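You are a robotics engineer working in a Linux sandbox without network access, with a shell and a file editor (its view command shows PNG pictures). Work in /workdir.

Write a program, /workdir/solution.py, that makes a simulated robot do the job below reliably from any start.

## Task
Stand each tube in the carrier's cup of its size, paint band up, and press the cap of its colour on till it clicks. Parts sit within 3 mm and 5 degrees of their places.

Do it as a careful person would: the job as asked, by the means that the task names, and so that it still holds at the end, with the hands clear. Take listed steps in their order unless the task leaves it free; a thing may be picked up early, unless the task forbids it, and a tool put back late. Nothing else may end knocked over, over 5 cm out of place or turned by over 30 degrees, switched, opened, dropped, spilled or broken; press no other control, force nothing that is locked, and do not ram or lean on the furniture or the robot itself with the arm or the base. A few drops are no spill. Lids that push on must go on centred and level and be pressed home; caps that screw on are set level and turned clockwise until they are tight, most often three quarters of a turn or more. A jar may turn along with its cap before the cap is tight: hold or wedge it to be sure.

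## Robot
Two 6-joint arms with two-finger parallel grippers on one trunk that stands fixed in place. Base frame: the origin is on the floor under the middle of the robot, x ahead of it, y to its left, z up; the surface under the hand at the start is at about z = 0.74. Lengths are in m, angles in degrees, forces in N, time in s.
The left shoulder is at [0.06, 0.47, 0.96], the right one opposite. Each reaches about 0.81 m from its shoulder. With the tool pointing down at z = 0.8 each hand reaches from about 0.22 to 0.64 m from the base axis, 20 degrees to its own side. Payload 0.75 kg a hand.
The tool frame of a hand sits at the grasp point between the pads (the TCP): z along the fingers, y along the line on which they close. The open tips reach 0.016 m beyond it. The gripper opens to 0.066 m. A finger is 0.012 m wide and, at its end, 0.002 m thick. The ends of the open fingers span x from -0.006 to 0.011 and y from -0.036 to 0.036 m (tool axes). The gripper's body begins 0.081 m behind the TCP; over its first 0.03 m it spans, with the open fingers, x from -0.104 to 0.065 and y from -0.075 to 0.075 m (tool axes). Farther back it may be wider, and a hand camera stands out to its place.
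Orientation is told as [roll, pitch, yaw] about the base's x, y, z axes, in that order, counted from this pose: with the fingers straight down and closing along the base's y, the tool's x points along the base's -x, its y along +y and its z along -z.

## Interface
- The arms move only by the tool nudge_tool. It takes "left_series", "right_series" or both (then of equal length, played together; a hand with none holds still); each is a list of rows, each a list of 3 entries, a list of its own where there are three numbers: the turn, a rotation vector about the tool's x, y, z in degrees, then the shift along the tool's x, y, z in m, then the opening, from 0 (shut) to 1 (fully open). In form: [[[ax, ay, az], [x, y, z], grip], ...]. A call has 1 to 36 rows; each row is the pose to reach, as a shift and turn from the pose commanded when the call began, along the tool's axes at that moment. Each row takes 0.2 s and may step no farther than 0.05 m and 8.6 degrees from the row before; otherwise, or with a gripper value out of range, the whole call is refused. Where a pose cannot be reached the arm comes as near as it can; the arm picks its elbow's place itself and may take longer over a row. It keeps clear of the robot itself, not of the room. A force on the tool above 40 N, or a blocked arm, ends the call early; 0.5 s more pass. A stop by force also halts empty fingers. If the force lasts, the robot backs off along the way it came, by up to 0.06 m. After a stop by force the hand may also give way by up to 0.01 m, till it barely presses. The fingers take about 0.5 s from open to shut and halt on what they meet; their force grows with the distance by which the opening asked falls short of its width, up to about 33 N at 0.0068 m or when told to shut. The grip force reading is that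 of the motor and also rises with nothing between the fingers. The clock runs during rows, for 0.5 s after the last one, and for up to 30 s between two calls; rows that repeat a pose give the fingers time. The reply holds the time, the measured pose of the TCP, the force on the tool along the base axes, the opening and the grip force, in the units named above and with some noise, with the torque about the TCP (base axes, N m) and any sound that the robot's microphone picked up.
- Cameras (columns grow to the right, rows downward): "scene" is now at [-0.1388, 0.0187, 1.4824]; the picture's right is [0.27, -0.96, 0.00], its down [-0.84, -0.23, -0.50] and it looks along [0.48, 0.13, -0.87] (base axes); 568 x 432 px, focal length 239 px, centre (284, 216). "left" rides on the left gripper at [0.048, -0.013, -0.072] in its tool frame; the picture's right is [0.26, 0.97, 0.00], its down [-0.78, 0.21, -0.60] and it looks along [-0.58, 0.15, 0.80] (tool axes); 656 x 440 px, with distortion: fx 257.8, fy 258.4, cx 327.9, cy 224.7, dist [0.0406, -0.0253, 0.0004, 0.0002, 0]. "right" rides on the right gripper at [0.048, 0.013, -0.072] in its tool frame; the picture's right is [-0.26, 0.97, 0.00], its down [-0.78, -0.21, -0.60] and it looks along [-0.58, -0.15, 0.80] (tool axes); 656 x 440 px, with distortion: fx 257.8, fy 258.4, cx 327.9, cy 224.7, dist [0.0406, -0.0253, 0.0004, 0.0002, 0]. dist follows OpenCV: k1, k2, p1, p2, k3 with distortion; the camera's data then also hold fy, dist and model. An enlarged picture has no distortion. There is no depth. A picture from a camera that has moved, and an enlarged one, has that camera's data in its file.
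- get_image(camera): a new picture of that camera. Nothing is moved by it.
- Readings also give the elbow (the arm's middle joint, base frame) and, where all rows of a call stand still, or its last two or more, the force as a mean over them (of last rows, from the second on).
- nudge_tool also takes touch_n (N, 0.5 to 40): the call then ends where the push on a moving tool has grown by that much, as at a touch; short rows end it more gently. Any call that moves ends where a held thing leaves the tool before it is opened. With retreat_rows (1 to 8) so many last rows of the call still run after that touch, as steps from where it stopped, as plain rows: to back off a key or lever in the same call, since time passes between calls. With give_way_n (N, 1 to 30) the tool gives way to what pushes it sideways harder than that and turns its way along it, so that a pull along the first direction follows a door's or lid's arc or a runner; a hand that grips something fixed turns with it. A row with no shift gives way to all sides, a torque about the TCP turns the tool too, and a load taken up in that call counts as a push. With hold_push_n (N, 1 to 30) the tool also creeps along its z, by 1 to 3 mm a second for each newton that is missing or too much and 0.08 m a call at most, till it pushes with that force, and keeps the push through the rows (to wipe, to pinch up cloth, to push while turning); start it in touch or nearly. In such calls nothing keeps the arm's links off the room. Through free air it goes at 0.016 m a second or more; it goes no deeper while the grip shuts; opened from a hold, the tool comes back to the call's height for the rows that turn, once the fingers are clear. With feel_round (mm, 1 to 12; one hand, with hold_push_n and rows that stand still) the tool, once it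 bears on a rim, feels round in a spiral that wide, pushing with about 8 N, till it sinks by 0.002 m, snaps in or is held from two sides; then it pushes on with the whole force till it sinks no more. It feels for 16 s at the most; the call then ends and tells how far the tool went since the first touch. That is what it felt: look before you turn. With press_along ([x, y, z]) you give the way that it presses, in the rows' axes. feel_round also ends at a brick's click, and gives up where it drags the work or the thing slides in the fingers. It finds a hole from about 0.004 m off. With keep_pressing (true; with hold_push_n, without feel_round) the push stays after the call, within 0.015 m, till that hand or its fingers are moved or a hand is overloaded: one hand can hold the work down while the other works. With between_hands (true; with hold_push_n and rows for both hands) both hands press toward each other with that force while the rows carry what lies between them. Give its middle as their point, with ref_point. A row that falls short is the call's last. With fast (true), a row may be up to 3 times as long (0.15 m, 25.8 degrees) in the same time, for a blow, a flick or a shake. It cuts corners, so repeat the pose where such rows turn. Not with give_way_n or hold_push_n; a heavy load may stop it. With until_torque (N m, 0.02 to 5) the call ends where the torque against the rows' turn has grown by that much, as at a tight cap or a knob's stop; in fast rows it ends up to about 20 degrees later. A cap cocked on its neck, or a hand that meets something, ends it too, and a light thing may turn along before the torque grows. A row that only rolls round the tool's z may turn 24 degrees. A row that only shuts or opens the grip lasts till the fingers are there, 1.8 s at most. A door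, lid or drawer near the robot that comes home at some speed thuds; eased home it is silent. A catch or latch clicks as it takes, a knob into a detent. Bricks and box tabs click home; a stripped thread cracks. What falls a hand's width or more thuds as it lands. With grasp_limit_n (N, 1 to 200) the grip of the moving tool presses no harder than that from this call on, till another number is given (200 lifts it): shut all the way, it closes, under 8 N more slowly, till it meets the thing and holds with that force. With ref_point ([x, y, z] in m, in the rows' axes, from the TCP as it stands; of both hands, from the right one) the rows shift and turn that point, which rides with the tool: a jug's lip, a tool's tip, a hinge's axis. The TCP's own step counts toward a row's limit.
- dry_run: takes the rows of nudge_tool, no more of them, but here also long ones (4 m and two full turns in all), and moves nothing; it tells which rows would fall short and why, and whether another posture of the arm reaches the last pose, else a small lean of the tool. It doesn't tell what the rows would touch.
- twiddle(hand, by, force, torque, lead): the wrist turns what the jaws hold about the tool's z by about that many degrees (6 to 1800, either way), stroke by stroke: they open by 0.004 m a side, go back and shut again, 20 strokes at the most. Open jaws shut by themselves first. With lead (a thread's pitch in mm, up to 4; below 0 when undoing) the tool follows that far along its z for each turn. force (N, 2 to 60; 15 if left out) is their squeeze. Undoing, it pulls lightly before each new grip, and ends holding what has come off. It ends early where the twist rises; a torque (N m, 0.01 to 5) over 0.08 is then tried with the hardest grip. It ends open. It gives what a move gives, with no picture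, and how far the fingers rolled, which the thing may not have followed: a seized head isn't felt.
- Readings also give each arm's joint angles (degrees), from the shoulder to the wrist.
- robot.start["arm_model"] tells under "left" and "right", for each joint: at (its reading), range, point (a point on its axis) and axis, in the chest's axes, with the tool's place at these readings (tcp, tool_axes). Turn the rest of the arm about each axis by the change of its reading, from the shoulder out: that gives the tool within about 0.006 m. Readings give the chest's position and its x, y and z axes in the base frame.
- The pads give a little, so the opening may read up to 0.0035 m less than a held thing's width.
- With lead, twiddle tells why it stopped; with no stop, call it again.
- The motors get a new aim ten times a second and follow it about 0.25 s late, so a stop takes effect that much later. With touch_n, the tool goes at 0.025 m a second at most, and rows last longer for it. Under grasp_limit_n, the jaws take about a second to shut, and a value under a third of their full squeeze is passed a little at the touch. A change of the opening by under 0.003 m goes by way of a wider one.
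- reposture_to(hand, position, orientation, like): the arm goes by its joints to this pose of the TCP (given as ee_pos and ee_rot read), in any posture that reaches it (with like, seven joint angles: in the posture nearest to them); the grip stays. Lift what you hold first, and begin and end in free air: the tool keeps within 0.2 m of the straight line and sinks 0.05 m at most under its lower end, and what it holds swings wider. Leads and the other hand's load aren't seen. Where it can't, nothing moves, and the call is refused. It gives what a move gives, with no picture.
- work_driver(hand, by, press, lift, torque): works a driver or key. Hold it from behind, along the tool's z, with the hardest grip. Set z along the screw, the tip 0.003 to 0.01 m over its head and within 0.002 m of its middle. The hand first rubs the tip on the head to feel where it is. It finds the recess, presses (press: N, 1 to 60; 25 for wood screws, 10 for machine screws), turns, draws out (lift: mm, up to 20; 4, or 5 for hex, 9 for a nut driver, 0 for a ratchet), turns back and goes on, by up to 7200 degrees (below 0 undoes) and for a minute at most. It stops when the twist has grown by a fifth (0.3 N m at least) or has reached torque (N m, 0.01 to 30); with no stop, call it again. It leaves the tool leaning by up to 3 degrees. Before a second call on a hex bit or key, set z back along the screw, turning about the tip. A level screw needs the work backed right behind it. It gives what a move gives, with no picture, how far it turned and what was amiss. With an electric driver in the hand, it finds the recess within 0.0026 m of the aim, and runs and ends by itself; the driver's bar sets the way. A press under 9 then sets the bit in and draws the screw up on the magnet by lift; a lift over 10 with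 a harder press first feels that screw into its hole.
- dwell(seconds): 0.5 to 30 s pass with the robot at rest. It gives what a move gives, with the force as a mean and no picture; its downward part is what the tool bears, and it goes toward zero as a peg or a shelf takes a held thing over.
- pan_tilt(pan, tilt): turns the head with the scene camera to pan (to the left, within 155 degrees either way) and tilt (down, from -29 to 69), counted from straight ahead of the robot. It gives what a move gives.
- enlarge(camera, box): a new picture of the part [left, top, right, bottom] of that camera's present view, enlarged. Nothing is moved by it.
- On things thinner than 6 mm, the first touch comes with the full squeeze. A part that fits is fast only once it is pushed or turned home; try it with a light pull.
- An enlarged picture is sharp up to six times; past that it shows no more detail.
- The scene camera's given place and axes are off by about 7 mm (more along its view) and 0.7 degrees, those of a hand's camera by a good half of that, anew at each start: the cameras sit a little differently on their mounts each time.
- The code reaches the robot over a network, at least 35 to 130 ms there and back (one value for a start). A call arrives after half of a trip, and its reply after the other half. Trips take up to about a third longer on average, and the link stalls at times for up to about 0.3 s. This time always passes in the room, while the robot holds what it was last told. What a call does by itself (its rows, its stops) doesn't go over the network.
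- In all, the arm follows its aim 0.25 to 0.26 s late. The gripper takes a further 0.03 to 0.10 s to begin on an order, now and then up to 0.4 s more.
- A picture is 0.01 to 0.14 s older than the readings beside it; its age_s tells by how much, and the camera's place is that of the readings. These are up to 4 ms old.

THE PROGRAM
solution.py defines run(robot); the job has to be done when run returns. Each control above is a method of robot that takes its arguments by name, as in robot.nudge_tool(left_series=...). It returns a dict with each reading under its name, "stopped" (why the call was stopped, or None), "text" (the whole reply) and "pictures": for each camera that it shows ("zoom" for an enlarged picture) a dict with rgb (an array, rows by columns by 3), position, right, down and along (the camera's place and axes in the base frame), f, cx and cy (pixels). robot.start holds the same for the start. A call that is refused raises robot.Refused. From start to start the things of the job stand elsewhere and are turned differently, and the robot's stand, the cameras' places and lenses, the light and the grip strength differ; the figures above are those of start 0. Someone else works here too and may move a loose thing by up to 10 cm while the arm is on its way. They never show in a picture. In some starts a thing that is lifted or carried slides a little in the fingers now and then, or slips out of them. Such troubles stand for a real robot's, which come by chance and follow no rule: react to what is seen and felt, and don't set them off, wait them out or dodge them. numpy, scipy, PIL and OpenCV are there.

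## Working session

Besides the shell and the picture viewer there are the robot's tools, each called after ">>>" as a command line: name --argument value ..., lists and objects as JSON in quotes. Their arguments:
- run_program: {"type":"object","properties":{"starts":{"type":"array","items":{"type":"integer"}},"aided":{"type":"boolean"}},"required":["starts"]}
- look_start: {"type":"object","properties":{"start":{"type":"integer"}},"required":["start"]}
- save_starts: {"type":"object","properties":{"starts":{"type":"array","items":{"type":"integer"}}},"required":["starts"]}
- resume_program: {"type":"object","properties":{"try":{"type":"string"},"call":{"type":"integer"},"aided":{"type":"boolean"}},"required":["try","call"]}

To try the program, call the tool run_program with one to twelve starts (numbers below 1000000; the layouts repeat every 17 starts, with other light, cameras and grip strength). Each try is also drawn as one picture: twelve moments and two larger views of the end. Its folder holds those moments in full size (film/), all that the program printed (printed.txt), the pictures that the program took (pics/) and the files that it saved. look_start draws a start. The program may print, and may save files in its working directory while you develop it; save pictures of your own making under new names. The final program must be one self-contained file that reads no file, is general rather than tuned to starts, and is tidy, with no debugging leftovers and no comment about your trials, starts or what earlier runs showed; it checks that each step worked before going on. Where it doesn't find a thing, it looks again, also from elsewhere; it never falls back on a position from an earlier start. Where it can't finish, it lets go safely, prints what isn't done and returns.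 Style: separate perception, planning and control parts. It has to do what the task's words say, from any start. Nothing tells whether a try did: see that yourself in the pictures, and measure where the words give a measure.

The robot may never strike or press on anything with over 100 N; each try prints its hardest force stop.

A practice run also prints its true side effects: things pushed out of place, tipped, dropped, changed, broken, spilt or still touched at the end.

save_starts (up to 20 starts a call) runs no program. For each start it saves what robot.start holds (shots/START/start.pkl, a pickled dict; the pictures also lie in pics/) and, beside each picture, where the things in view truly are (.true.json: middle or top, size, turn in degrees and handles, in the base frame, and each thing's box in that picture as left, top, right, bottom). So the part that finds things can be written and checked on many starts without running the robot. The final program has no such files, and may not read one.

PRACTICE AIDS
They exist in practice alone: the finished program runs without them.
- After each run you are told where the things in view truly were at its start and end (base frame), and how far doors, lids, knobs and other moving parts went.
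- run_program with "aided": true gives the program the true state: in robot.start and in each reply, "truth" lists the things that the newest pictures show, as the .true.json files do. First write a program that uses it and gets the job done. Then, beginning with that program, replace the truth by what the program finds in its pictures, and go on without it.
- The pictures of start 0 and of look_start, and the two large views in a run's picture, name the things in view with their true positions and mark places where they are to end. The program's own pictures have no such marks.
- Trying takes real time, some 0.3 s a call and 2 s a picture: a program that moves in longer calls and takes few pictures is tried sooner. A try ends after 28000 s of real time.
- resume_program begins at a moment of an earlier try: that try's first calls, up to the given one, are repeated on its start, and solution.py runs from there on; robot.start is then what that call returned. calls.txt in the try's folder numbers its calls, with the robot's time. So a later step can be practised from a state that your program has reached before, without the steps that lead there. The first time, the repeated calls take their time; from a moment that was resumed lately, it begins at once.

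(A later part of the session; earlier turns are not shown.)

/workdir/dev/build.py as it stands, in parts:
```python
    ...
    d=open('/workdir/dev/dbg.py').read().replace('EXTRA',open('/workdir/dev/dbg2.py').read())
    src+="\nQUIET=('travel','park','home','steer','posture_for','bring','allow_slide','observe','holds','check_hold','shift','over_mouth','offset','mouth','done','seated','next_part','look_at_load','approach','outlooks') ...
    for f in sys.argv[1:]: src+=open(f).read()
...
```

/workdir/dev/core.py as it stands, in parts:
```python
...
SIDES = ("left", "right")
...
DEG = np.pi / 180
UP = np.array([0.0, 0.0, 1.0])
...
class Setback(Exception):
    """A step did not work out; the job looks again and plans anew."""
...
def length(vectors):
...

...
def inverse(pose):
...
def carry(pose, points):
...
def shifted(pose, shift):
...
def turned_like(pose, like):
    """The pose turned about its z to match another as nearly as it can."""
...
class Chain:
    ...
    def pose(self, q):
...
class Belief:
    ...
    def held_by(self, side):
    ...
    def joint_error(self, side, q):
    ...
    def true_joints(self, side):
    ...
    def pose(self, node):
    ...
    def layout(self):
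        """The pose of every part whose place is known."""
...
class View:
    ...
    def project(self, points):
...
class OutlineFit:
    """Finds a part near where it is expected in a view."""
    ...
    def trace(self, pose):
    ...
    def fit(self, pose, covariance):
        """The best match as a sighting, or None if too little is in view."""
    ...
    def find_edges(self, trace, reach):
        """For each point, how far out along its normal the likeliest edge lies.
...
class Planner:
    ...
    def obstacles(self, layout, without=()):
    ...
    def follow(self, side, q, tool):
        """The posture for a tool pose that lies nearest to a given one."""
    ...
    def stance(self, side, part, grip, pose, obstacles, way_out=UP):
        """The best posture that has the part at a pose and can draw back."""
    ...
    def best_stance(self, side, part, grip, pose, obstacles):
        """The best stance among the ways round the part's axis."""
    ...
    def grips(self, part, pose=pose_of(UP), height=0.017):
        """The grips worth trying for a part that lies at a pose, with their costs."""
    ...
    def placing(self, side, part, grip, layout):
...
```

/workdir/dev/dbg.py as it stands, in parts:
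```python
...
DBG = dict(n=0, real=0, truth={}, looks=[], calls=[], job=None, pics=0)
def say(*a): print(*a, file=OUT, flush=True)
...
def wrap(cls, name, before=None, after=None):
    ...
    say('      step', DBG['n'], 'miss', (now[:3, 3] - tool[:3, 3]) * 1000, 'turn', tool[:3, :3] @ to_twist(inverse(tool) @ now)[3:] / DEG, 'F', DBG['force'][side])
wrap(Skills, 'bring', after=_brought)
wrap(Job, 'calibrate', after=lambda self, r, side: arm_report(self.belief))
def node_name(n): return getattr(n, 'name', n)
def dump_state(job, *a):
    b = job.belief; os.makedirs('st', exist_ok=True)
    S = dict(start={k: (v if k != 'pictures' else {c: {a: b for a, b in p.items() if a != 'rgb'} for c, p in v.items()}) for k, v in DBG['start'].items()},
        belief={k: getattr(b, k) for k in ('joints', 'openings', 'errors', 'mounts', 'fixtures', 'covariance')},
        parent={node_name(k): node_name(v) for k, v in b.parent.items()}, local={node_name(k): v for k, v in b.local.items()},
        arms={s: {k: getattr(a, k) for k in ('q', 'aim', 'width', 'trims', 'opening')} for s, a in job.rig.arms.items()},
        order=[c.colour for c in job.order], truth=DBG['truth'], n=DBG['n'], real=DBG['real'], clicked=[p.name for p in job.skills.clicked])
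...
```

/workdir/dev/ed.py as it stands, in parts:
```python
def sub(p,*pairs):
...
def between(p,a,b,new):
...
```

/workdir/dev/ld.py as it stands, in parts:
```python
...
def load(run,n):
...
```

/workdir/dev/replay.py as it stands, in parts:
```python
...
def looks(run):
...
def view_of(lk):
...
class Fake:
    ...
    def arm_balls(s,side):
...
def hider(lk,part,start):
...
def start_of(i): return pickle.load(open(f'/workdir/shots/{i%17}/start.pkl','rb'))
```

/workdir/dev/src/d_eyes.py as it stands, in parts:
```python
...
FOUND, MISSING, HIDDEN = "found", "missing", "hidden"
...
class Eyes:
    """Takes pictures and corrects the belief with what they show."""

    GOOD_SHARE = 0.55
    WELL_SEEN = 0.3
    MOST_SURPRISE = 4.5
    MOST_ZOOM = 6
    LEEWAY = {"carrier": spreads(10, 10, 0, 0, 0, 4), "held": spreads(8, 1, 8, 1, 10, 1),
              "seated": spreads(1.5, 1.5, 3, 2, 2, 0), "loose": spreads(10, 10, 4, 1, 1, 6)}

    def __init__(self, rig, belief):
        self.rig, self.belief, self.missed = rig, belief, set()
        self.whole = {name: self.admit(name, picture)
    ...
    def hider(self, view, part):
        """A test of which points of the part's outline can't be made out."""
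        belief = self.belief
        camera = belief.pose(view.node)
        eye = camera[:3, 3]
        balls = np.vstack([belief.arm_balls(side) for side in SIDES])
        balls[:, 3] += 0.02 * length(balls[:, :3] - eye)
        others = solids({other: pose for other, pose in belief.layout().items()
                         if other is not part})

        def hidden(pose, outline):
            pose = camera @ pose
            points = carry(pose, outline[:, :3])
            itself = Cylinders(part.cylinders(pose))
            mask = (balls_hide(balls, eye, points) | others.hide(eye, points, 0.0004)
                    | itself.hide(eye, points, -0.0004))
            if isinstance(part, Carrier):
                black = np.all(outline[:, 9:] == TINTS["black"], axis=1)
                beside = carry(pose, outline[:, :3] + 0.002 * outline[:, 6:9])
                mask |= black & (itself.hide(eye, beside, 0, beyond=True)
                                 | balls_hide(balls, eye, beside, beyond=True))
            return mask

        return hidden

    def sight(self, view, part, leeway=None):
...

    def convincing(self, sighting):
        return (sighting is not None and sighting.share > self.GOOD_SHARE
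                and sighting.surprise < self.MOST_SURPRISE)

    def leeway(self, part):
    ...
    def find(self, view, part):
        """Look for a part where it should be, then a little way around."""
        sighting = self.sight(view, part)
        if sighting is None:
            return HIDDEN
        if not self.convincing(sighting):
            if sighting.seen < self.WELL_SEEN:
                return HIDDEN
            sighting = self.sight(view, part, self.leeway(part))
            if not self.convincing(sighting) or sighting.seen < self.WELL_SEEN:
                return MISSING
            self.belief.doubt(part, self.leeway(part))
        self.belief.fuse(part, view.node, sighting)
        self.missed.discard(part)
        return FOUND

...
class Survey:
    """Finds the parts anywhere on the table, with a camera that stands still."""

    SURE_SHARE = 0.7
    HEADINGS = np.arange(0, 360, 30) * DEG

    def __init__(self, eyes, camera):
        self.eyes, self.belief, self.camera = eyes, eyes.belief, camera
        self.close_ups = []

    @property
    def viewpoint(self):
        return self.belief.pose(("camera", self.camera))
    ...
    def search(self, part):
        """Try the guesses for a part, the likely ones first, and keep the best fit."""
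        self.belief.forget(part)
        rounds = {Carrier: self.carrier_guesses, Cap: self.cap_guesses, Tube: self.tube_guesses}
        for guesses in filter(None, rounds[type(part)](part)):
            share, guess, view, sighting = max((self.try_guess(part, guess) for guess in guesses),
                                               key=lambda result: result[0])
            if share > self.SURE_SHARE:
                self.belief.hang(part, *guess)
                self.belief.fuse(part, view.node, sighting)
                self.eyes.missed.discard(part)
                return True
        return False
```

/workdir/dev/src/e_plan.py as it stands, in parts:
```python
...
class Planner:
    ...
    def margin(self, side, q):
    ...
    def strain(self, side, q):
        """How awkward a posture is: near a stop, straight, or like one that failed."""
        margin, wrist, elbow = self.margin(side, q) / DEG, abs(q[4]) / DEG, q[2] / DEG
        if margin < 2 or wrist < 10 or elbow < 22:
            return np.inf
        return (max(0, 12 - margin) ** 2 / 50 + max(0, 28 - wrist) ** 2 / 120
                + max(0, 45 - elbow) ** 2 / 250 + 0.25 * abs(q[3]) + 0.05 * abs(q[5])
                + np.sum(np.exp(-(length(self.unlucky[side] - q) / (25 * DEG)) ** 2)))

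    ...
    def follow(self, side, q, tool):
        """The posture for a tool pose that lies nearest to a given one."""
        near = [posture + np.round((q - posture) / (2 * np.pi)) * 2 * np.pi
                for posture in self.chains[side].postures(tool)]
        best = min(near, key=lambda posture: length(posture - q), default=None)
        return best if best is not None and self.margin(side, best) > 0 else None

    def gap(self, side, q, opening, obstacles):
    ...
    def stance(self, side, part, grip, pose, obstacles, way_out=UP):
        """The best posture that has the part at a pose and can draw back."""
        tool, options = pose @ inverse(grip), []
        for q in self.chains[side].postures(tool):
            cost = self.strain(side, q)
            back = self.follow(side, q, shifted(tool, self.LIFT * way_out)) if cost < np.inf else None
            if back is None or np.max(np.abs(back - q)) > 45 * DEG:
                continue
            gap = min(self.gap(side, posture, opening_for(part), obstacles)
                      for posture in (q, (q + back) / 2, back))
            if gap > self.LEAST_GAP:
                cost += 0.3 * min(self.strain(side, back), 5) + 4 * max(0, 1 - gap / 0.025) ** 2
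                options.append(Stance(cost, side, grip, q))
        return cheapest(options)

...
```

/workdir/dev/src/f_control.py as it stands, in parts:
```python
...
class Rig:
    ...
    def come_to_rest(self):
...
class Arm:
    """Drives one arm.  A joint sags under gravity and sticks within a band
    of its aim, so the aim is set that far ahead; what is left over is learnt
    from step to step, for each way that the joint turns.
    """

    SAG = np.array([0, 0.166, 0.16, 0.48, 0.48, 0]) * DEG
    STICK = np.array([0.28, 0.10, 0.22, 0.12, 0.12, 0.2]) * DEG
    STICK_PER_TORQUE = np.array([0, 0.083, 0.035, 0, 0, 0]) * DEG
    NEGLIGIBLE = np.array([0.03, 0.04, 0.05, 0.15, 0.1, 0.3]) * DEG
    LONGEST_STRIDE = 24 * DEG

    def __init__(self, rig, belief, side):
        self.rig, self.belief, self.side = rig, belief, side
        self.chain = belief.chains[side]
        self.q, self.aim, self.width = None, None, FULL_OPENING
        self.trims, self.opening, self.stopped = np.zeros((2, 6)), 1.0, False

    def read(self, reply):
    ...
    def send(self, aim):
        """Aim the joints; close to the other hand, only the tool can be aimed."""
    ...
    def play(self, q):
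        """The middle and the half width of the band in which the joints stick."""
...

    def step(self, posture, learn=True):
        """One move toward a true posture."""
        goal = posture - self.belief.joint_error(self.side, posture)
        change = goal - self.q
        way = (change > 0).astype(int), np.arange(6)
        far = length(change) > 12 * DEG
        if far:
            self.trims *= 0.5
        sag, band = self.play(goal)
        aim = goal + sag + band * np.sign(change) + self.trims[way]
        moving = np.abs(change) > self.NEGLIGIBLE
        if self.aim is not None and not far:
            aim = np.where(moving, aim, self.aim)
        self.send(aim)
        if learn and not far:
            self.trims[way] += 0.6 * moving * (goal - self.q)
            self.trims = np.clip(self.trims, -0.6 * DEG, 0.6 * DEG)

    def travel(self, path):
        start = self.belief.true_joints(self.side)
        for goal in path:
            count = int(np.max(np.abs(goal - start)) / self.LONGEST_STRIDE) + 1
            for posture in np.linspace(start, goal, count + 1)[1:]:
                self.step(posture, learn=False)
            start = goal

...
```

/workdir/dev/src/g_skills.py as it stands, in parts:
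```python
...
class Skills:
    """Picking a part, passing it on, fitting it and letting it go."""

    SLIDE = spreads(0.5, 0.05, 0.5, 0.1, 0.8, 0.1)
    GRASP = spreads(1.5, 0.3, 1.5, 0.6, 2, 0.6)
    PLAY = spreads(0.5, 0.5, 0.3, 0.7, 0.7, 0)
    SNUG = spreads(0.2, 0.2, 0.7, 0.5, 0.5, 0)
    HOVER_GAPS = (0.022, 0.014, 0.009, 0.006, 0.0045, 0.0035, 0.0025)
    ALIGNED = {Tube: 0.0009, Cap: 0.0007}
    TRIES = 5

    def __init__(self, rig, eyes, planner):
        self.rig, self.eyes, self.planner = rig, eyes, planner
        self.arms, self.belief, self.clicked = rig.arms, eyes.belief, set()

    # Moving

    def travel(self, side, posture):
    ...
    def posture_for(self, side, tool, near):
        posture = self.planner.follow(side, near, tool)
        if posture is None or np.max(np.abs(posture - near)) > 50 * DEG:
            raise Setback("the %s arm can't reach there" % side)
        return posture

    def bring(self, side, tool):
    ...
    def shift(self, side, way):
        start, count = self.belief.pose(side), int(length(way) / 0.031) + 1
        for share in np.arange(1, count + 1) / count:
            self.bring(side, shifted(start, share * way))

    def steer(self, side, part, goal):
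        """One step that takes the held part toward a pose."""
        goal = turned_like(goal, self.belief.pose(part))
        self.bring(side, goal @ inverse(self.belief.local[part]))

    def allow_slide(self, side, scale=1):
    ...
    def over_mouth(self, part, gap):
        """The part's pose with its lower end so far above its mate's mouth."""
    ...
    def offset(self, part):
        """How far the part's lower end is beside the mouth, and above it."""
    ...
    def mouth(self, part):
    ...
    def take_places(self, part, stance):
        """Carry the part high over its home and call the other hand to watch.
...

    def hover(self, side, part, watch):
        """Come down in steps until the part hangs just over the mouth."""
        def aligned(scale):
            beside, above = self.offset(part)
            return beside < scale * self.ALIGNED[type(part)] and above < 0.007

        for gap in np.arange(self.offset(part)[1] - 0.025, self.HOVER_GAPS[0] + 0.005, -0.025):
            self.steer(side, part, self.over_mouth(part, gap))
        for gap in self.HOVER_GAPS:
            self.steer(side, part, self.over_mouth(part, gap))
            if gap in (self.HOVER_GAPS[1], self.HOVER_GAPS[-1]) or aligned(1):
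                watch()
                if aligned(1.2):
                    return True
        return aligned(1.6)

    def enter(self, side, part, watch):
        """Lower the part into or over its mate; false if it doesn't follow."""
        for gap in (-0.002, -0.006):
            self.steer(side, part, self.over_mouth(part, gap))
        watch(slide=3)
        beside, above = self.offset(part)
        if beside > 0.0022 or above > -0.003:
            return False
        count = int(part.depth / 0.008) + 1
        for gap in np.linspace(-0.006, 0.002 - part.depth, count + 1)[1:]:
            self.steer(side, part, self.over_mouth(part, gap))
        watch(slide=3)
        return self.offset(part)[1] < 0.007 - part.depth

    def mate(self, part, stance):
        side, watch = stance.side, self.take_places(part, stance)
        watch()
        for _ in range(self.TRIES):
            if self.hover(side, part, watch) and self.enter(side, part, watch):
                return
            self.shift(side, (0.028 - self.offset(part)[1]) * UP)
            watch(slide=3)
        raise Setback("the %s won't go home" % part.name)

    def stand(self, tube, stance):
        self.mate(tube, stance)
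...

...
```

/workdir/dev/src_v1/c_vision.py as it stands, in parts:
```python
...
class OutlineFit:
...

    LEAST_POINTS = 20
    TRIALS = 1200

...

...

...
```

```bash
cd /workdir/dev; cp -r src src_v2; cat > e10.py <<'E'
from ed import *
sub('src/f_control.py',
('''    NEGLIGIBLE = np.array([0.03, 0.04, 0.05, 0.15, 0.1, 0.3]) * DEG
''','''    NEGLIGIBLE = np.array([0.06, 0.08, 0.1, 0.2, 0.15, 0.3]) * DEG
    RUN_UP = np.array([0.8, 1.0, 1.2, 1.2, 1.2, 1.2]) * DEG
'''))
between('src/f_control.py','    def step(self','    def travel','''    def step(self, posture, settle=False):
        """One move toward a true posture; joints that are there are left in their band."""
        goal = posture - self.belief.joint_error(self.side, posture)
        change = goal - self.q
        way = (change > 0).astype(int), np.arange(6)
        sag, band = self.play(goal)
        urge = np.minimum(np.abs(change) / self.NEGLIGIBLE, 1)
        self.send(goal + sag + urge * band * np.sign(change)
                  + urge * self.trims[way] + (1 - urge) * self.trims.mean(axis=0))
        if settle:
            self.rig.come_to_rest()
        if length(change) > 15 * DEG:
            self.trims *= 0.5
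        else:
            telling = settle | (np.abs(change) > self.RUN_UP / 2)
            self.trims[way] += 0.6 * telling * (goal - self.q)
            self.trims = np.clip(self.trims, -0.8 * DEG, 0.8 * DEG)

    def run_up(self, start, posture):
        """Come to a posture with all joints well under way, so that they stick alike each time."""
        change = posture - start
        self.step(posture - np.copysign(np.maximum(np.abs(change), self.RUN_UP), change))
        self.step(posture, settle=True)

    def go_on(self, posture):
        """Go on the way of the run-up, by just the change of posture."""
        self.send(self.aim + posture - self.belief.true_joints(self.side))

''')
sub('src/f_control.py',("self.step(posture, learn=False)","self.step(posture)"))
sub('src/g_skills.py',
('''    HOVER_GAPS = (0.022, 0.014, 0.009, 0.006, 0.0045, 0.0035, 0.0025)
    ALIGNED = {Tube: 0.0009, Cap: 0.0007}
    TRIES = 5
''','''    RUN_UP = 0.02
    HOVER_GAPS = (0.01, 0.004) + (0.003,) * 7
    ALIGNED = {Tube: 0.0009, Cap: 0.0005}
    TRIES = 4
'''),
('''    def steer(self, side, part, goal):
        """One step that takes the held part toward a pose."""
        goal = turned_like(goal, self.belief.pose(part))
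        self.bring(side, goal @ inverse(self.belief.local[part]))
''','''    def posture_with(self, side, part, goal):
        """The nearest posture that has the held part at a pose."""
        tool = turned_like(goal, self.belief.pose(part)) @ inverse(self.belief.local[part])
        return self.posture_for(side, tool, self.belief.true_joints(side))

    def steer(self, side, part, goal):
        self.arms[side].step(self.posture_with(side, part, goal))
'''))
between('src/g_skills.py','    def hover(self','    def stand(','''    def hover(self, side, part, watch):
        """Come down, again and again, until the part hangs true just over the mouth."""
        def aligned(scale):
            beside, above = self.offset(part)
            return beside < scale * self.ALIGNED[type(part)] and above < 0.006

        for attempt, gap in enumerate(self.HOVER_GAPS):
            self.arms[side].run_up(*(self.posture_with(side, part, self.over_mouth(part, height))
                                     for height in (gap + self.RUN_UP, gap)))
            if attempt == 0 or aligned(1 + attempt / 10):
                watch()
                if aligned(1.2 + attempt / 10):
                    return True
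        return False

    def sink(self, side, part, gap):
        """Lower the part along its mate's axis, with no correction sideways."""
        axis = self.belief.pose(part.mate)[:3, 2]
        arm, start, drop = self.arms[side], self.belief.pose(side), self.offset(part)[1] - gap
        origin, count = self.belief.true_joints(side), int(abs(drop) / 0.012) + 1
        before = origin
        for share in np.arange(1, count + 1) / count:
            posture = self.posture_for(side, shifted(start, -share * drop * axis), origin)
            arm.go_on(posture - before)
            before = posture

    def enter(self, side, part, watch):
        """Lower the part into or over its mate; false if it doesn't follow."""
        self.sink(side, part, -0.006)
        watch(slide=3)
        beside, above = self.offset(part)
        if beside > 0.0025 or above > -0.003:
            return False
        self.sink(side, part, 0.002 - part.depth)
        watch(slide=3)
        return self.offset(part)[1] < 0.007 - part.depth

    def mate(self, part, stance):
        side, watch = stance.side, self.take_places(part, stance)
        watch()
        clicks = self.rig.clicks
        for gap in np.arange(self.offset(part)[1] - 0.025, 0.04, -0.025):
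            self.steer(side, part, self.over_mouth(part, gap))
        for _ in range(self.TRIES):
            if self.hover(side, part, watch) and self.enter(side, part, watch):
                return
            if self.rig.clicks > clicks:
                return
            self.shift(side, (0.02 - self.offset(part)[1]) * UP)
            watch(slide=3)
        raise Setback("the %s won't go home" % part.name)

''')
sub('src/f_control.py',('''    def go_on(self, posture):
        """Go on the way of the run-up, by just the change of posture."""
        self.send(self.aim + posture - self.belief.true_joints(self.side))
''','''    def go_on(self, change):
        """Go on the way of the run-up, with the aim just as far ahead."""
        self.send(self.aim + change)
'''))
sub('src/d_eyes.py',
('''    GOOD_SHARE = 0.55
''','''    GOOD_SHARE, SURE_SHARE = 0.55, 0.7
'''),
('''            if sighting.seen < self.WELL_SEEN:
                return HIDDEN
            sighting = self.sight(view, part, self.leeway(part))
            if not self.convincing(sighting) or sighting.seen < self.WELL_SEEN:
                return MISSING
''','''            holder = self.belief.parent[part]
            if sighting.seen < self.WELL_SEEN or holder in SIDES and view.node[1] != holder:
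                return HIDDEN
            sighting = self.sight(view, part, self.leeway(part))
            if not self.convincing(sighting, self.SURE_SHARE) or sighting.seen < self.WELL_SEEN:
                return MISSING
'''),
('''    def convincing(self, sighting):
        return (sighting is not None and sighting.share > self.GOOD_SHARE
                and sighting.surprise < self.MOST_SURPRISE)
''','''    def convincing(self, sighting, share=GOOD_SHARE):
        return (sighting is not None and sighting.share > share
                and sighting.surprise < self.MOST_SURPRISE)
'''),
('''        """Look for a part where it should be, then a little way around."""''',
 '''        """Look for a part where it should be, then a little way around.

        Whether a held part has slid is left to the camera of the hand that holds it.
        """'''),
('''    SURE_SHARE = 0.7
    HEADINGS''','''    HEADINGS'''),
("if share > self.SURE_SHARE:","if share > Eyes.SURE_SHARE:"))
sub('src/c_vision.py',("LEAST_POINTS = 20","LEAST_POINTS = 15"))
sub('dbg.py',("wrap(Skills, 'bring', after=_brought)","""wrap(Skills, 'bring', after=_brought)
def _ran(self, r, start, posture):
    b = self.belief; now = b.pose(self.side); tool = self.chain.pose(posture)
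    say('      runup', DBG['n'], 'miss', (now[:3, 3] - tool[:3, 3]) * 1000, 'dq', (posture - start) / DEG, 'q', posture / DEG)
wrap(Arm, 'run_up', after=_ran)
def _sunk(self, r, side, part, gap):
    end = carry(self.belief.pose(part), -part.half * UP) - self.mouth(part)
    say('      sunk', DBG['n'], part.name, 'to %.1f' % (gap * 1000), end * 1000, 'F', DBG['force'][side])
wrap(Skills, 'sink', after=_sunk)"""))
sub('build.py',("'steer',","'steer','posture_with','sink',"))
E
python3 e10.py && python3 build.py && echo ok
```

```text
ok
```

>>> run_program --starts '[27]' --aided true

```text
start 27: the program crashed; ended at 277 s after 285 calls; force stops 0; side effects: ship cap yellow is still touched; picture: runs/021_start27/film.png
truly, at the start (base frame, m): tube carrier middle [0.593, 0.089, 0.763], turned -123.0 degrees; yellow banded tube middle [0.39, 0.392, 0.766], turned -90.0 degrees; red banded tube middle [0.39, 0.264, 0.77], turned -90.0 degrees; blue banded tube middle [0.39, 0.456, 0.773], turned -90.0 degrees; green banded tube middle [0.39, 0.328, 0.777], turned -90.0 degrees; end cap middle [0.537, -0.099, 0.75], turned 8.0 degrees; end cap middle [0.594, -0.122, 0.75], turned 144.0 degrees; end cap middle [0.302, -0.261, 0.75], turned -74.0 degrees; end cap middle [0.424, -0.139, 0.75], turned -101.0 degrees
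truly, at the end (base frame, m): tube carrier middle [0.593, 0.089, 0.763], turned -123.0 degrees; yellow banded tube middle [0.655, 0.174, 0.813], turned 59.0 degrees; red banded tube middle [0.39, 0.264, 0.77], turned -90.0 degrees; blue banded tube middle [0.39, 0.456, 0.773], turned -90.0 degrees; green banded tube middle [0.39, 0.328, 0.777], turned -90.0 degrees; end cap middle [0.658, 0.173, 0.906], turned -29.0 degrees; end cap middle [0.594, -0.122, 0.75], turned 144.0 degrees; end cap middle [0.302, -0.261, 0.75], turned -74.0 degrees; end cap middle [0.424, -0.139, 0.75], turned -101.0 degrees; bench bin middle [0.795, 0.51, 0.77], turned -87.0 degrees
Setback: the left arm can't reach there
Setback: the left arm can't reach there
Setback: the left arm can't reach there
Setback: the left arm can't reach there
Setback: the left arm can't reach there
Setback: the left arm can't reach there
Setback: the left arm can't reach there
Setback: the left arm can't reach there
too many setbacks (practice limit)
```

```bash
cd /workdir/dev; grep -nE "runup|sunk|=> offset|^[0-9]+ \[" ../runs/021_start27/out.txt | cut -c1-210 | sed -n 1,90p
```

```text
1:0 [0s cpu 0] work
2:0 [0s cpu 0] take_stock
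3:0 [0s cpu 0] back_off left
4:0 [0s cpu 0] back_off right
5:0 [0s cpu 0] survey
24:25 [26s cpu 10] calibrate left
56:62 [52s cpu 12] calibrate right
85:100 [80s cpu 13] note_rack
86:100 [84s cpu 16] advance yellow tube
87:100 [84s cpu 16] fetch yellow tube
88:100 [84s cpu 16] pick yellow tube 
89:103 [87s cpu 16] grasp yellow tube  
99:125 [101s cpu 17] advance yellow tube
100:125 [101s cpu 17] deliver left yellow tube
101:125 [101s cpu 17] stand yellow tube 
102:125 [101s cpu 17] mate yellow tube 
103:125 [101s cpu 17] take_places yellow tube 
109:   => offset [ 1.68  0.11 34.21] sd [0.28 0.5  0.41] lean 0.6 local [20.28  0.22  0.73] slant 89.3 F [-2.2, 1.2, 0.4] w 16.7
110:144 [117s cpu 17] hover left yellow tube 
111:      runup 147 miss [ 0.12 -0.76  0.19] dq [ 0.01  2.82 -0.84  0.39 -1.94 -0.57] q [ 24.    49.78  88.88 -11.84 -48.42   8.12]
117:   => offset [ 0.1  -1.39 10.51] sd [0.21 0.36 0.31] lean 0.3 local [20.27  0.22  0.82] slant 89.3 F [-2.4, 2.0, 1.2] w 16.7
118:      runup 153 miss [-0.41  0.24 -0.49] dq [ 0.01  2.85 -0.92  0.37 -1.9  -0.54] q [ 23.98  50.63  88.61 -11.78 -49.     7.98]
124:   => offset [-0.73 -0.33  3.56] sd [0.19 0.33 0.27] lean 0.5 local [20.07  0.18  0.93] slant 89.4 F [-3.8, 1.5, 1.5] w 16.7
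125:156 [126s cpu 18] enter left yellow tube 
126:      sunk 157 yellow tube to -6.0 [-0.62 -0.3  -6.37] F [-3.6, 2.1, 1.4]
132:   => offset [-0.54 -0.52 -6.6 ] sd [0.18 0.31 0.27] lean 0.5 local [20.3   0.02  0.89] slant 89.4 F [-2.8, 1.8, 0.5] w 16.7
133:      sunk 164 yellow tube to -35.0 [ -0.7    0.37 -34.34] F [-3.9, 1.2, 1.9]
140:   => offset [ -0.06   0.24 -34.34] sd [0.17 0.24 0.23] lean 0.1 local [20.64  0.16  0.62] slant 89.3 F [-4.8, 1.7, 1.3] w 16.7
141:168 [137s cpu 19] let_go left yellow tube carrier  
145:174 [141s cpu 19] advance yellow cap
146:174 [141s cpu 19] fetch yellow cap
147:174 [146s cpu 24] pick yellow cap 
148:181 [153s cpu 24] grasp yellow cap  
158:203 [170s cpu 24] advance yellow cap
159:203 [170s cpu 24] deliver right yellow cap
160:203 [174s cpu 28] set_down yellow cap 
164:215 [190s cpu 28] let_go right yellow cap   
168:221 [194s cpu 28] advance yellow cap
169:221 [194s cpu 28] fetch yellow cap
170:221 [195s cpu 29] pick yellow cap 
171:225 [198s cpu 29] grasp yellow cap  
181:246 [212s cpu 29] advance yellow cap
182:246 [212s cpu 29] deliver left yellow cap
183:246 [212s cpu 29] press_on yellow cap 
184:246 [212s cpu 29] mate yellow cap 
185:246 [212s cpu 29] take_places yellow cap 
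190:   => offset [ 0.04 -0.38 36.01] sd [0.7  0.64 0.87] lean 2.5 local [ 3.49 -0.26 11.41] slant 25.3 F [6.3, -3.6, -0.5] w 25.0
191:260 [227s cpu 30] hover left yellow cap 
192:      runup 263 miss [ 0.16 -0.74  0.09] dq [ 0.   -0.8   5.38 -0.06 -4.58  0.17] q [27.17 54.87 33.76 -2.   66.67  4.8 ]
197:   => offset [ 0.51 -0.93 10.24] sd [0.58 0.52 0.74] lean 0.5 local [ 3.65 -0.24 11.34] slant 24.2 F [9.4, -4.8, 0.4] w 25.0
198:      runup 269 miss [-0.6  -0.92  0.54] dq [ 0.01 -1.38  6.54 -0.05 -5.15  0.17] q [27.1  57.05 30.35 -1.73 69.12  4.56]
199:      runup 272 miss [ 0.13  0.26 -0.43] dq [ 0.01 -1.29  6.35 -0.05 -5.06  0.16] q [27.08 57.01 30.62 -1.64 68.88  4.35]
204:   => offset [0.53 0.08 2.92] sd [0.57 0.5  0.82] lean 0.6 local [ 3.46 -0.23 11.52] slant 24.1 F [9.8, -4.6, 0.4] w 25.0
205:275 [242s cpu 30] enter left yellow cap 
206:      sunk 276 yellow cap to -6.0 [ 1.42 -0.34  0.8 ] F [10.7, -4.9, 2.3]
211:   => offset [ 1.23 -0.42 -0.06] sd [0.62 0.52 0.83] lean 0.7 local [ 3.27 -0.3  11.83] slant 23.5 F [8.1, -3.5, 0.7] w 25.0
217:   => offset [ 1.94 -0.65 19.32] sd [0.62 0.51 0.75] lean 1.2 local [ 3.01 -0.34 11.96] slant 23.4 F [-5.8, 2.8, -0.9] w 25.0
218:285 [252s cpu 31] hover left yellow cap 
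219:285 [252s cpu 31] note yellow cap the left arm can't reach there
220:285 [252s cpu 31] take_stock
221:285 [252s cpu 31] back_off left
222:285 [252s cpu 31] note  the left arm can't reach there
223:285 [252s cpu 31] take_stock
224:285 [252s cpu 31] back_off left
225:285 [252s cpu 31] note  the left arm can't reach there
226:285 [252s cpu 31] take_stock
227:285 [252s cpu 31] back_off left
228:285 [252s cpu 31] note  the left arm can't reach there
229:285 [252s cpu 31] take_stock
230:285 [252s cpu 31] back_off left
231:285 [252s cpu 31] note  the left arm can't reach there
232:285 [252s cpu 31] take_stock
233:285 [252s cpu 31] back_off left
234:285 [252s cpu 31] note  the left arm can't reach there
235:285 [252s cpu 31] take_stock
236:285 [252s cpu 31] back_off left
237:285 [252s cpu 31] note  the left arm can't reach there
238:285 [252s cpu 31] take_stock
239:285 [252s cpu 31] back_off left
240:285 [252s cpu 31] note  the left arm can't reach there
```

```bash
cd /workdir/dev; sed -n 185,217p ../runs/021_start27/out.txt | cut -c1-200; ls ../runs/021_start27/ov | tail -14; python3 ../mont.py ../v/a.png 3 1 ../runs/021_start27/ov/27[3-5]*.jpg ../runs/021_start27/ov/27[89]*.jpg ../runs/021_start27/ov/280*.jpg
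```

```text
246 [212s cpu 29] take_places yellow cap 
     258 left yellow tube found n 158 share 0.88 sur 2.1 innov [-1.96 -0.41 -0.71] err [-1.49 -1.47 -0.09] tilt 0/0.9
     258 left yellow cap found n 36 share 1.00 sur 1.0 innov [-1.16  0.31  0.02] err [-1.3  -1.02  1.55] tilt 1/2.5
     259 right yellow tube found n 159 share 0.84 sur 2.0 innov [ 0.67 -1.55 -0.48] err [-1.25 -1.73 -0.06] tilt 0/0.5
     260 scene yellow tube found n 159 share 0.91 sur 0.9 innov [-0.24 -0.07 -0.38] err [-1.44 -1.8  -0.18] tilt 0/0.5
   => offset [ 0.04 -0.38 36.01] sd [0.7  0.64 0.87] lean 2.5 local [ 3.49 -0.26 11.41] slant 25.3 F [6.3, -3.6, -0.5] w 25.0
260 [227s cpu 30] hover left yellow cap 
      runup 263 miss [ 0.16 -0.74  0.09] dq [ 0.   -0.8   5.38 -0.06 -4.58  0.17] q [27.17 54.87 33.76 -2.   66.67  4.8 ]
     264 left yellow tube found n 131 share 0.85 sur 1.0 innov [-0.67  0.2  -0.07] err [-1.51 -1.85 -0.19] tilt 0/0.6
     264 left yellow cap found n 36 share 0.97 sur 0.8 innov [-0.08  0.07 -0.05] err [-2.4  -1.84  1.37] tilt 2/0.5
     265 right yellow tube found n 141 share 0.82 sur 0.7 innov [-0.16 -0.37  0.01] err [-1.52 -1.87 -0.18] tilt 0/0.6
     266 scene yellow tube found n 107 share 0.94 sur 0.6 innov [-0.1  -0.02 -0.13] err [-1.59 -1.9  -0.22] tilt 0/0.6
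   => offset [ 0.51 -0.93 10.24] sd [0.58 0.52 0.74] lean 0.5 local [ 3.65 -0.24 11.34] slant 24.2 F [9.4, -4.8, 0.4] w 25.0
      runup 269 miss [-0.6  -0.92  0.54] dq [ 0.01 -1.38  6.54 -0.05 -5.15  0.17] q [27.1  57.05 30.35 -1.73 69.12  4.56]
      runup 272 miss [ 0.13  0.26 -0.43] dq [ 0.01 -1.29  6.35 -0.05 -5.06  0.16] q [27.08 57.01 30.62 -1.64 68.88  4.35]
     273 left yellow tube found n 113 share 0.90 sur 0.5 innov [-0.3  -0.02 -0.5 ] err [-1.6  -1.94 -0.23] tilt 0/0.7
     273 left yellow cap found n 36 share 0.92 sur 0.4 innov [ 0.25 -0.1  -0.05] err [-2.19 -1.93  0.98] tilt 3/0.6
     274 right yellow tube found n 117 share 0.93 sur 0.4 innov [-0.04 -0.09 -0.12] err [-1.59 -1.95 -0.23] tilt 0/0.7
     275 scene yellow tube found n 100 share 0.93 sur 0.4 innov [-0.06 -0.01 -0.09] err [-1.63 -1.96 -0.25] tilt 0/0.7
   => offset [0.53 0.08 2.92] sd [0.57 0.5  0.82] lean 0.6 local [ 3.46 -0.23 11.52] slant 24.1 F [9.8, -4.6, 0.4] w 25.0
275 [242s cpu 30] enter left yellow cap 
      sunk 276 yellow cap to -6.0 [ 1.42 -0.34  0.8 ] F [10.7, -4.9, 2.3]
     278 left yellow tube found n 110 share 0.88 sur 1.2 innov [ 0.46 -0.23  0.37] err [-1.6  -2.01 -0.26] tilt 0/0.7
     278 left yellow cap found n 34 share 0.97 sur 0.5 innov [ 0.29 -0.2  -0.22] err [-1.61 -1.42  0.95] tilt 3/0.7
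     279 right yellow tube found n 113 share 0.94 sur 3.6 innov [ 0.57 -0.22  0.02] err [-1.61 -2.   -0.27] tilt 0/0.8
     280 scene yellow tube found n 97 share 0.92 sur 1.4 innov [ 0.09 -0.11  0.08] err [-1.56 -2.03 -0.24] tilt 0/0.7
   => offset [ 1.23 -0.42 -0.06] sd [0.62 0.52 0.83] lean 0.7 local [ 3.27 -0.3  11.83] slant 23.5 F [8.1, -3.5, 0.7] w 25.0
      step 281 miss [ 0.14 -0.05 -1.14] turn [-0.18 -0.29  0.07] F [-6.0, 4.3, -0.6]
     283 left yellow tube found n 154 share 0.88 sur 1.0 innov [-0.45  0.04 -0.38] err [-1.5  -2.13 -0.25] tilt 0/0.8
     283 left yellow cap found n 34 share 0.85 sur 0.3 innov [ 0.07 -0.06  0.19] err [-1.83 -1.7   1.36] tilt 3/1.2
     284 right yellow tube found n 159 share 0.84 sur 2.2 innov [-0.46 -0.17  0.1 ] err [-1.51 -2.14 -0.24] tilt 0/0.8
     285 scene yellow tube found n 127 share 0.94 sur 0.3 innov [-0.05  0.   -0.03] err [-1.53 -2.15 -0.24] tilt 0/0.8
   => offset [ 1.94 -0.65 19.32] sd [0.62 0.51 0.75] lean 1.2 local [ 3.01 -0.34 11.96] slant 23.4 F [-5.8, 2.8, -0.9] w 25.0
259_right.jpg
260_scene.jpg
264_left.jpg
265_right.jpg
266_scene.jpg
273_left.jpg
274_right.jpg
275_scene.jpg
278_left.jpg
279_right.jpg
280_scene.jpg
283_left.jpg
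284_right.jpg
285_scene.jpg
```

View /workdir/v/a.png

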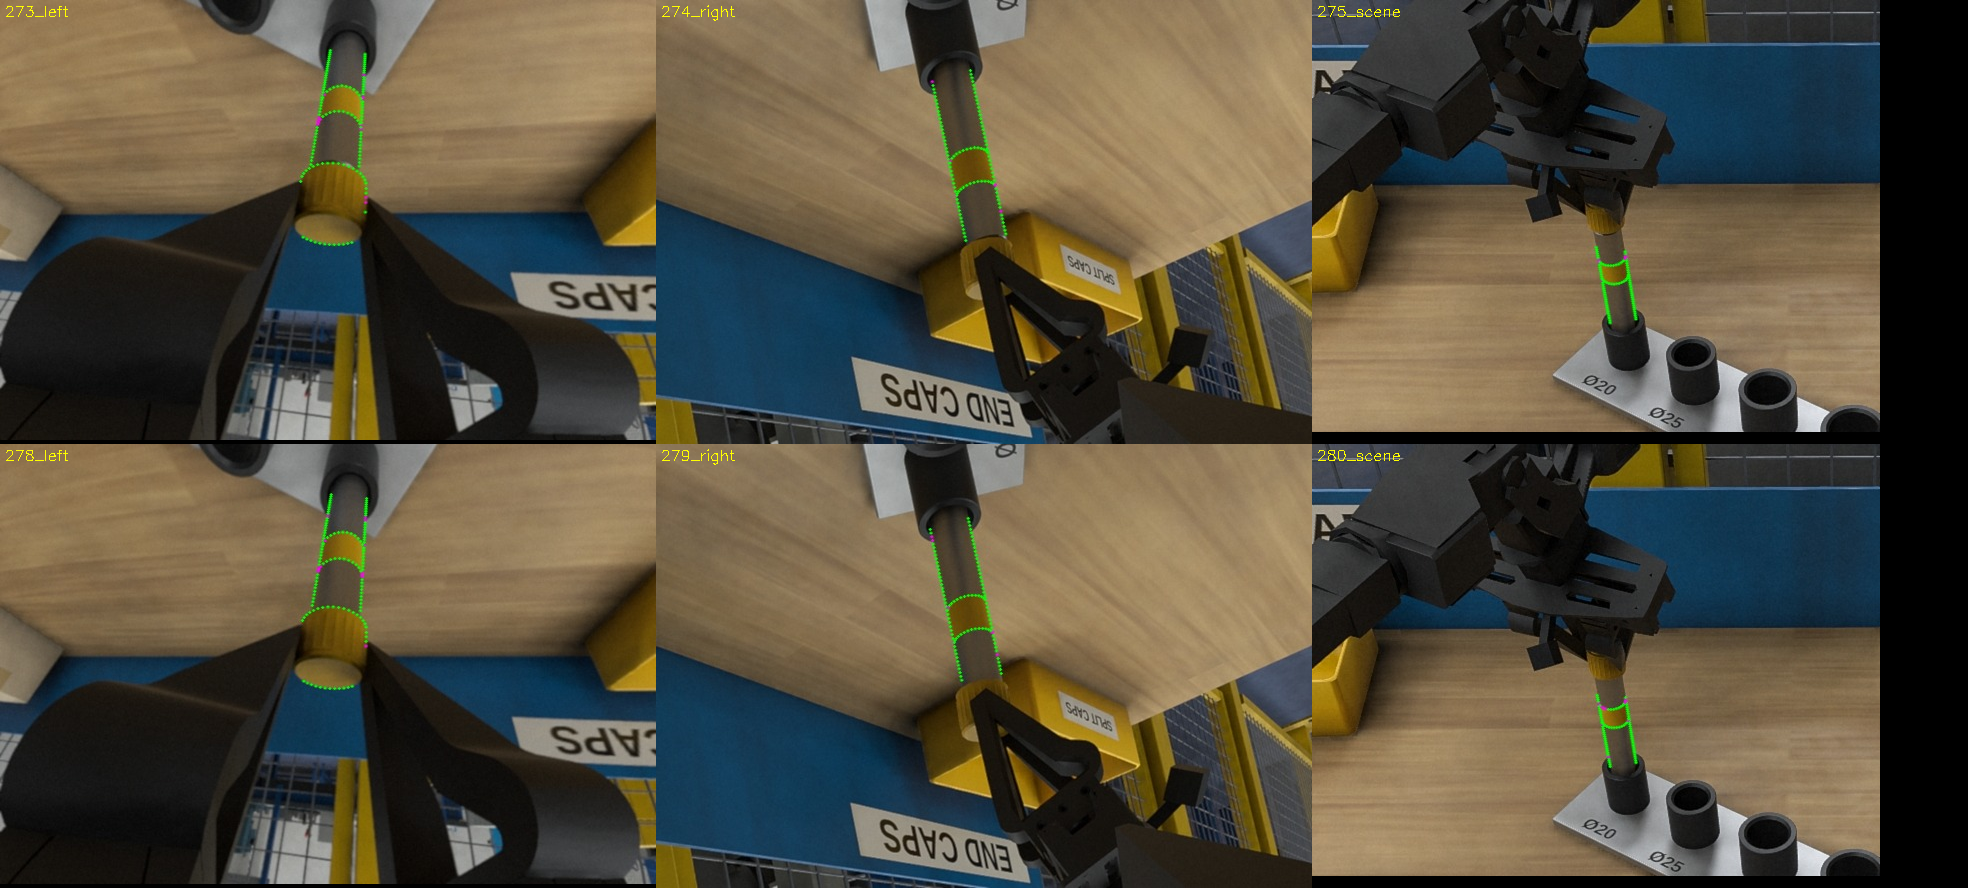

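```bash
cd /workdir/dev; cat > t15.py <<'E'
from ld import *
b,pl,S=load('021_start27',221)
cap=pl.caps['yellow']; lay=b.layout(); ob=pl.obstacles(lay,(cap,))
print(b.chains['left'].crank/DEG, b.chains['left'].upper,b.chains['left'].fore,b.chains['left'].hand, lay[cap][:3,3])
for side in SIDES:
  for extra,g in pl.grips(cap,lay[cap]):
    a=pl.best_stance(side,cap,g,lay[cap],ob); c=pl.placing(side,cap,g,lay)
    print(side,round(np.arccos(-g[2,2])/DEG),'%.2f pick %.2f place %.2f'%(extra,a.cost,c.cost), None if a.q is None else a.q/DEG, None if c.q is None else c.q/DEG)
E
python3 t15.py; cat t14.py
```

```text
11.228061520107326 0.3058360018048889 0.30004601313798523 0.19974098227454473 [0.36 0.08 0.75]
left 0 1.00 pick 0.00 place inf [52.46 43.79 81.68 -0.   54.57  2.46] None
left 15 0.50 pick 0.01 place inf [52.76 36.66 97.84 -1.41 30.56  3.87] None
left 30 0.00 pick 0.28 place 0.03 [ 61.42  57.92  58.7  -22.11  84.74 137.66] [27.38 49.84 50.33 -3.22 50.2   6.02]
left 40 0.33 pick 0.35 place 0.04 [ 66.39  56.72  65.71 -35.74  80.27 129.86] [27.64 43.74 65.94 -6.43 30.84  9.19]
left 48 0.60 pick 0.47 place 0.32 [ 61.96  36.64 117.97  54.36 -28.95 -28.01] [ 33.42  44.39  68.82 -46.14  31.91  63.03]
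left 55 0.83 pick 1.73 place 0.43 [ 53.76  37.92 124.28   5.1  -37.21  -1.91] [ 14.07  53.35  55.33  59.45  54.07 -88.3 ]
right 0 1.00 pick inf place inf None None
right 15 0.50 pick 0.29 place inf [61.49 60.98 48.24 -0.42 55.77  1.69] None
right 30 0.00 pick 0.02 place inf [61.64 51.86 71.28 -1.74 26.87  2.98] None
right 40 0.33 pick 0.37 place inf [ 54.29  52.64  74.43  51.75  28.59 -76.91] None
right 48 0.60 pick 0.56 place inf [ 72.6   56.39  71.07 -66.5   40.04 101.62] None
right 55 0.83 pick 2.25 place inf [ 51.71  53.48  82.72 -82.42 -30.83  56.87] None
"""dry plan of the whole job on each layout"""
from off import *
import sys
def dry(b,pl,verbose=True):
    out=[]; ok=True
    order=pl.order(list(pl.caps.values()))
    for cap in order:
        for part in (cap.mate,cap):
            txt=part.name.replace(' ','')[:1]+part.name.split()[1][0]+':'
            for k in range(6):
                L=b.layout(); side=b.parent[part]
                if side is None:
                    st=pl.best_picking(part,L)
                    if st.cost==np.inf: txt+='NOPICK'; ok=False; break
                    b.joints[st.side]=st.q; b.hang(part,st.side,b.pose(st.side)@st.grip,np.eye(6)); txt+='%s%.0f(%.1f)'%(st.side[0].upper(),np.arccos(-st.grip[2,2])/DEG,st.cost)
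                    continue
                g=b.local[part]; d=pl.placing(side,part,g,L); t=pl.passing_on(part,L)(side,g) if d.cost>pl.EASY else d
                if t.cost<d.cost and t.side!=side:
                    gi,ta=pl.meeting(part,side,t.grip); b.joints[ta.side]=ta.q; b.hang(part,ta.side,b.pose(ta.side)@ta.grip,np.eye(6)); txt+='>H%.0f'%(np.arccos(-t.grip[2,2])/DEG); b.joints[side]=pl.parked(side)
                elif t.cost<d.cost:
                    b.hang(part,None,b.chains[side].pose(t.q)@t.grip,np.eye(6)); txt+='>T'
                elif d.cost==np.inf: txt+='NOPLACE'; ok=False; break
                else:
                    try: w=pl.waiting(part,d); txt+='[%.1f %d]'%(d.cost,1000*(b.chains[side].pose(w)[2,3]-b.chains[side].pose(d.q)[2,3]))
                    except Setback: txt+='NOWAIT'; ok=False
                    break
            b.hang(part,part.mate,part.home(b.layout()),np.eye(6)); out.append(txt)
            for s in SIDES: b.joints[s]=pl.parked(s)
    return ok,' '.join(out)
if __name__=='__main__':
  for i in map(int,sys.argv[1:]):
    t=time.time(); b,pl=setup(i); ok,txt=dry(b,pl); print(i,ok,'%.0fs'%(time.time()-t),txt,flush=True)
```

```bash
cd /workdir/dev; cat > e10.py <<'E'
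from ed import *
sub('src/d_eyes.py',
('''        balls = np.vstack([belief.arm_balls(side) for side in SIDES])
        balls[:, 3] += 0.02 * length(balls[:, :3] - eye)
''','''        arms = {side: belief.arm_balls(side) for side in SIDES}
        for side, balls in arms.items():
            well_placed = belief.held_by(side) and view.node[1] != side
            balls[:, 3] += (0.002 if well_placed else 0.02) * length(balls[:, :3] - eye)
        balls = np.vstack(list(arms.values()))
'''))
sub('src/e_plan.py',("max(0, 45 - elbow) ** 2 / 250","max(0, 70 - elbow) ** 2 / 700"))
sub('src/g_skills.py',('''        start, count = self.belief.pose(side), int(length(way) / 0.031) + 1
        for share in np.arange(1, count + 1) / count:
            self.bring(side, shifted(start, share * way))
''','''        """Draw the hand along a straight way, as far as the arm reaches."""
        start, count = self.belief.pose(side), int(length(way) / 0.031) + 1
        for share in np.arange(1, count + 1) / count:
            posture = self.planner.follow(side, self.belief.true_joints(side),
                                          shifted(start, share * way))
            if posture is not None:
                self.arms[side].step(posture)
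'''))
sub('src/e_plan.py',('''        return best if best is not None and self.margin(side, best) > 0 else None
''','''        if best is None or self.margin(side, best) < 0 or np.max(np.abs(best - q)) > 45 * DEG:
            return None
        return best
'''),
('''        """The posture for a tool pose that lies nearest to a given one."""''','''        """The posture for a tool pose near a given one, if there is such."""'''),
("if back is None or np.max(np.abs(back - q)) > 45 * DEG:","if back is None:"))
sub('src/g_skills.py',("if posture is None or np.max(np.abs(posture - near)) > 50 * DEG:","if posture is None:"))
E
python3 e10.py && python3 build.py && cat > t16.py <<'E'
import sys
from replay import *
run='/workdir/runs/'+sys.argv[1]; LK=looks(run); start=start_of(int(run.split('start')[-1]))
Fake.held_by=lambda s,side: next((PARTS[n] for n,p in s.lk['parents'].items() if p==side),None)
ims=[]
for lk in LK:
    if lk['n'] in map(int,sys.argv[3:]) and lk['part']==sys.argv[2]:
        part=PARTS[lk['part']]; v=view_of(lk); f=OutlineFit(v,part,hider(lk,part,start))
        s=f.fit(*lk['expect']); im=np.ascontiguousarray(v.rgb[:,:,::-1].astype(np.uint8))
        tr=f.trace(lk['expect'][0] if s is None else s.pose); Z=3
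        im=cv2.resize(im,None,fx=Z,fy=Z,interpolation=cv2.INTER_CUBIC)
        if s is not None:
            print(lk['n'],lk['camera'],tr.count,'seen %.2f share %.2f sur %.1f'%(s.seen,s.share,s.surprise),lk['cam'][:3,:3]@(s.pose[:3,3]-lk['expect'][0][:3,3])*1000)
            off,found=f.find_edges(tr,1.5*max(1,np.median(tr.scale)/4000))
            for p,o,fo,sc in zip(tr.pixels,off,found,tr.scale): cv2.circle(im,tuple(int(x) for x in (p+.5)*Z),2,(0,255,0) if fo and abs(o)<1.7*np.hypot(.45,.00015*sc) else (255,0,255),-1)
        else: print(lk['n'],lk['camera'],tr.count,None)
        c=(v.project(lk['expect'][0][:3,3])*Z).astype(int); im=cv2.copyMakeBorder(im,200,200,200,200,0)
        ims.append(im[c[1]:c[1]+400,c[0]:c[0]+400])
cv2.imwrite('/workdir/v/a.png',np.hstack(ims))
E
python3 t16.py 021_start27 "yellow cap" 273 274 275 279 280
```

```text
273 left 35 seen 0.60 share 0.94 sur 0.4 [ 0.25 -0.09 -0.06]
274 right 39 seen 0.67 share 0.85 sur 2.3 [ 1.65 -0.54 -1.78]
275 scene 20 seen 0.34 share 0.85 sur 0.7 [ 0.46 -0.25 -0.59]
279 right 39 seen 0.67 share 0.90 sur 1.6 [ 1.04 -0.48 -0.91]
280 scene 19 seen 0.33 share 0.95 sur 0.7 [ 0.51 -0.25 -0.35]
```

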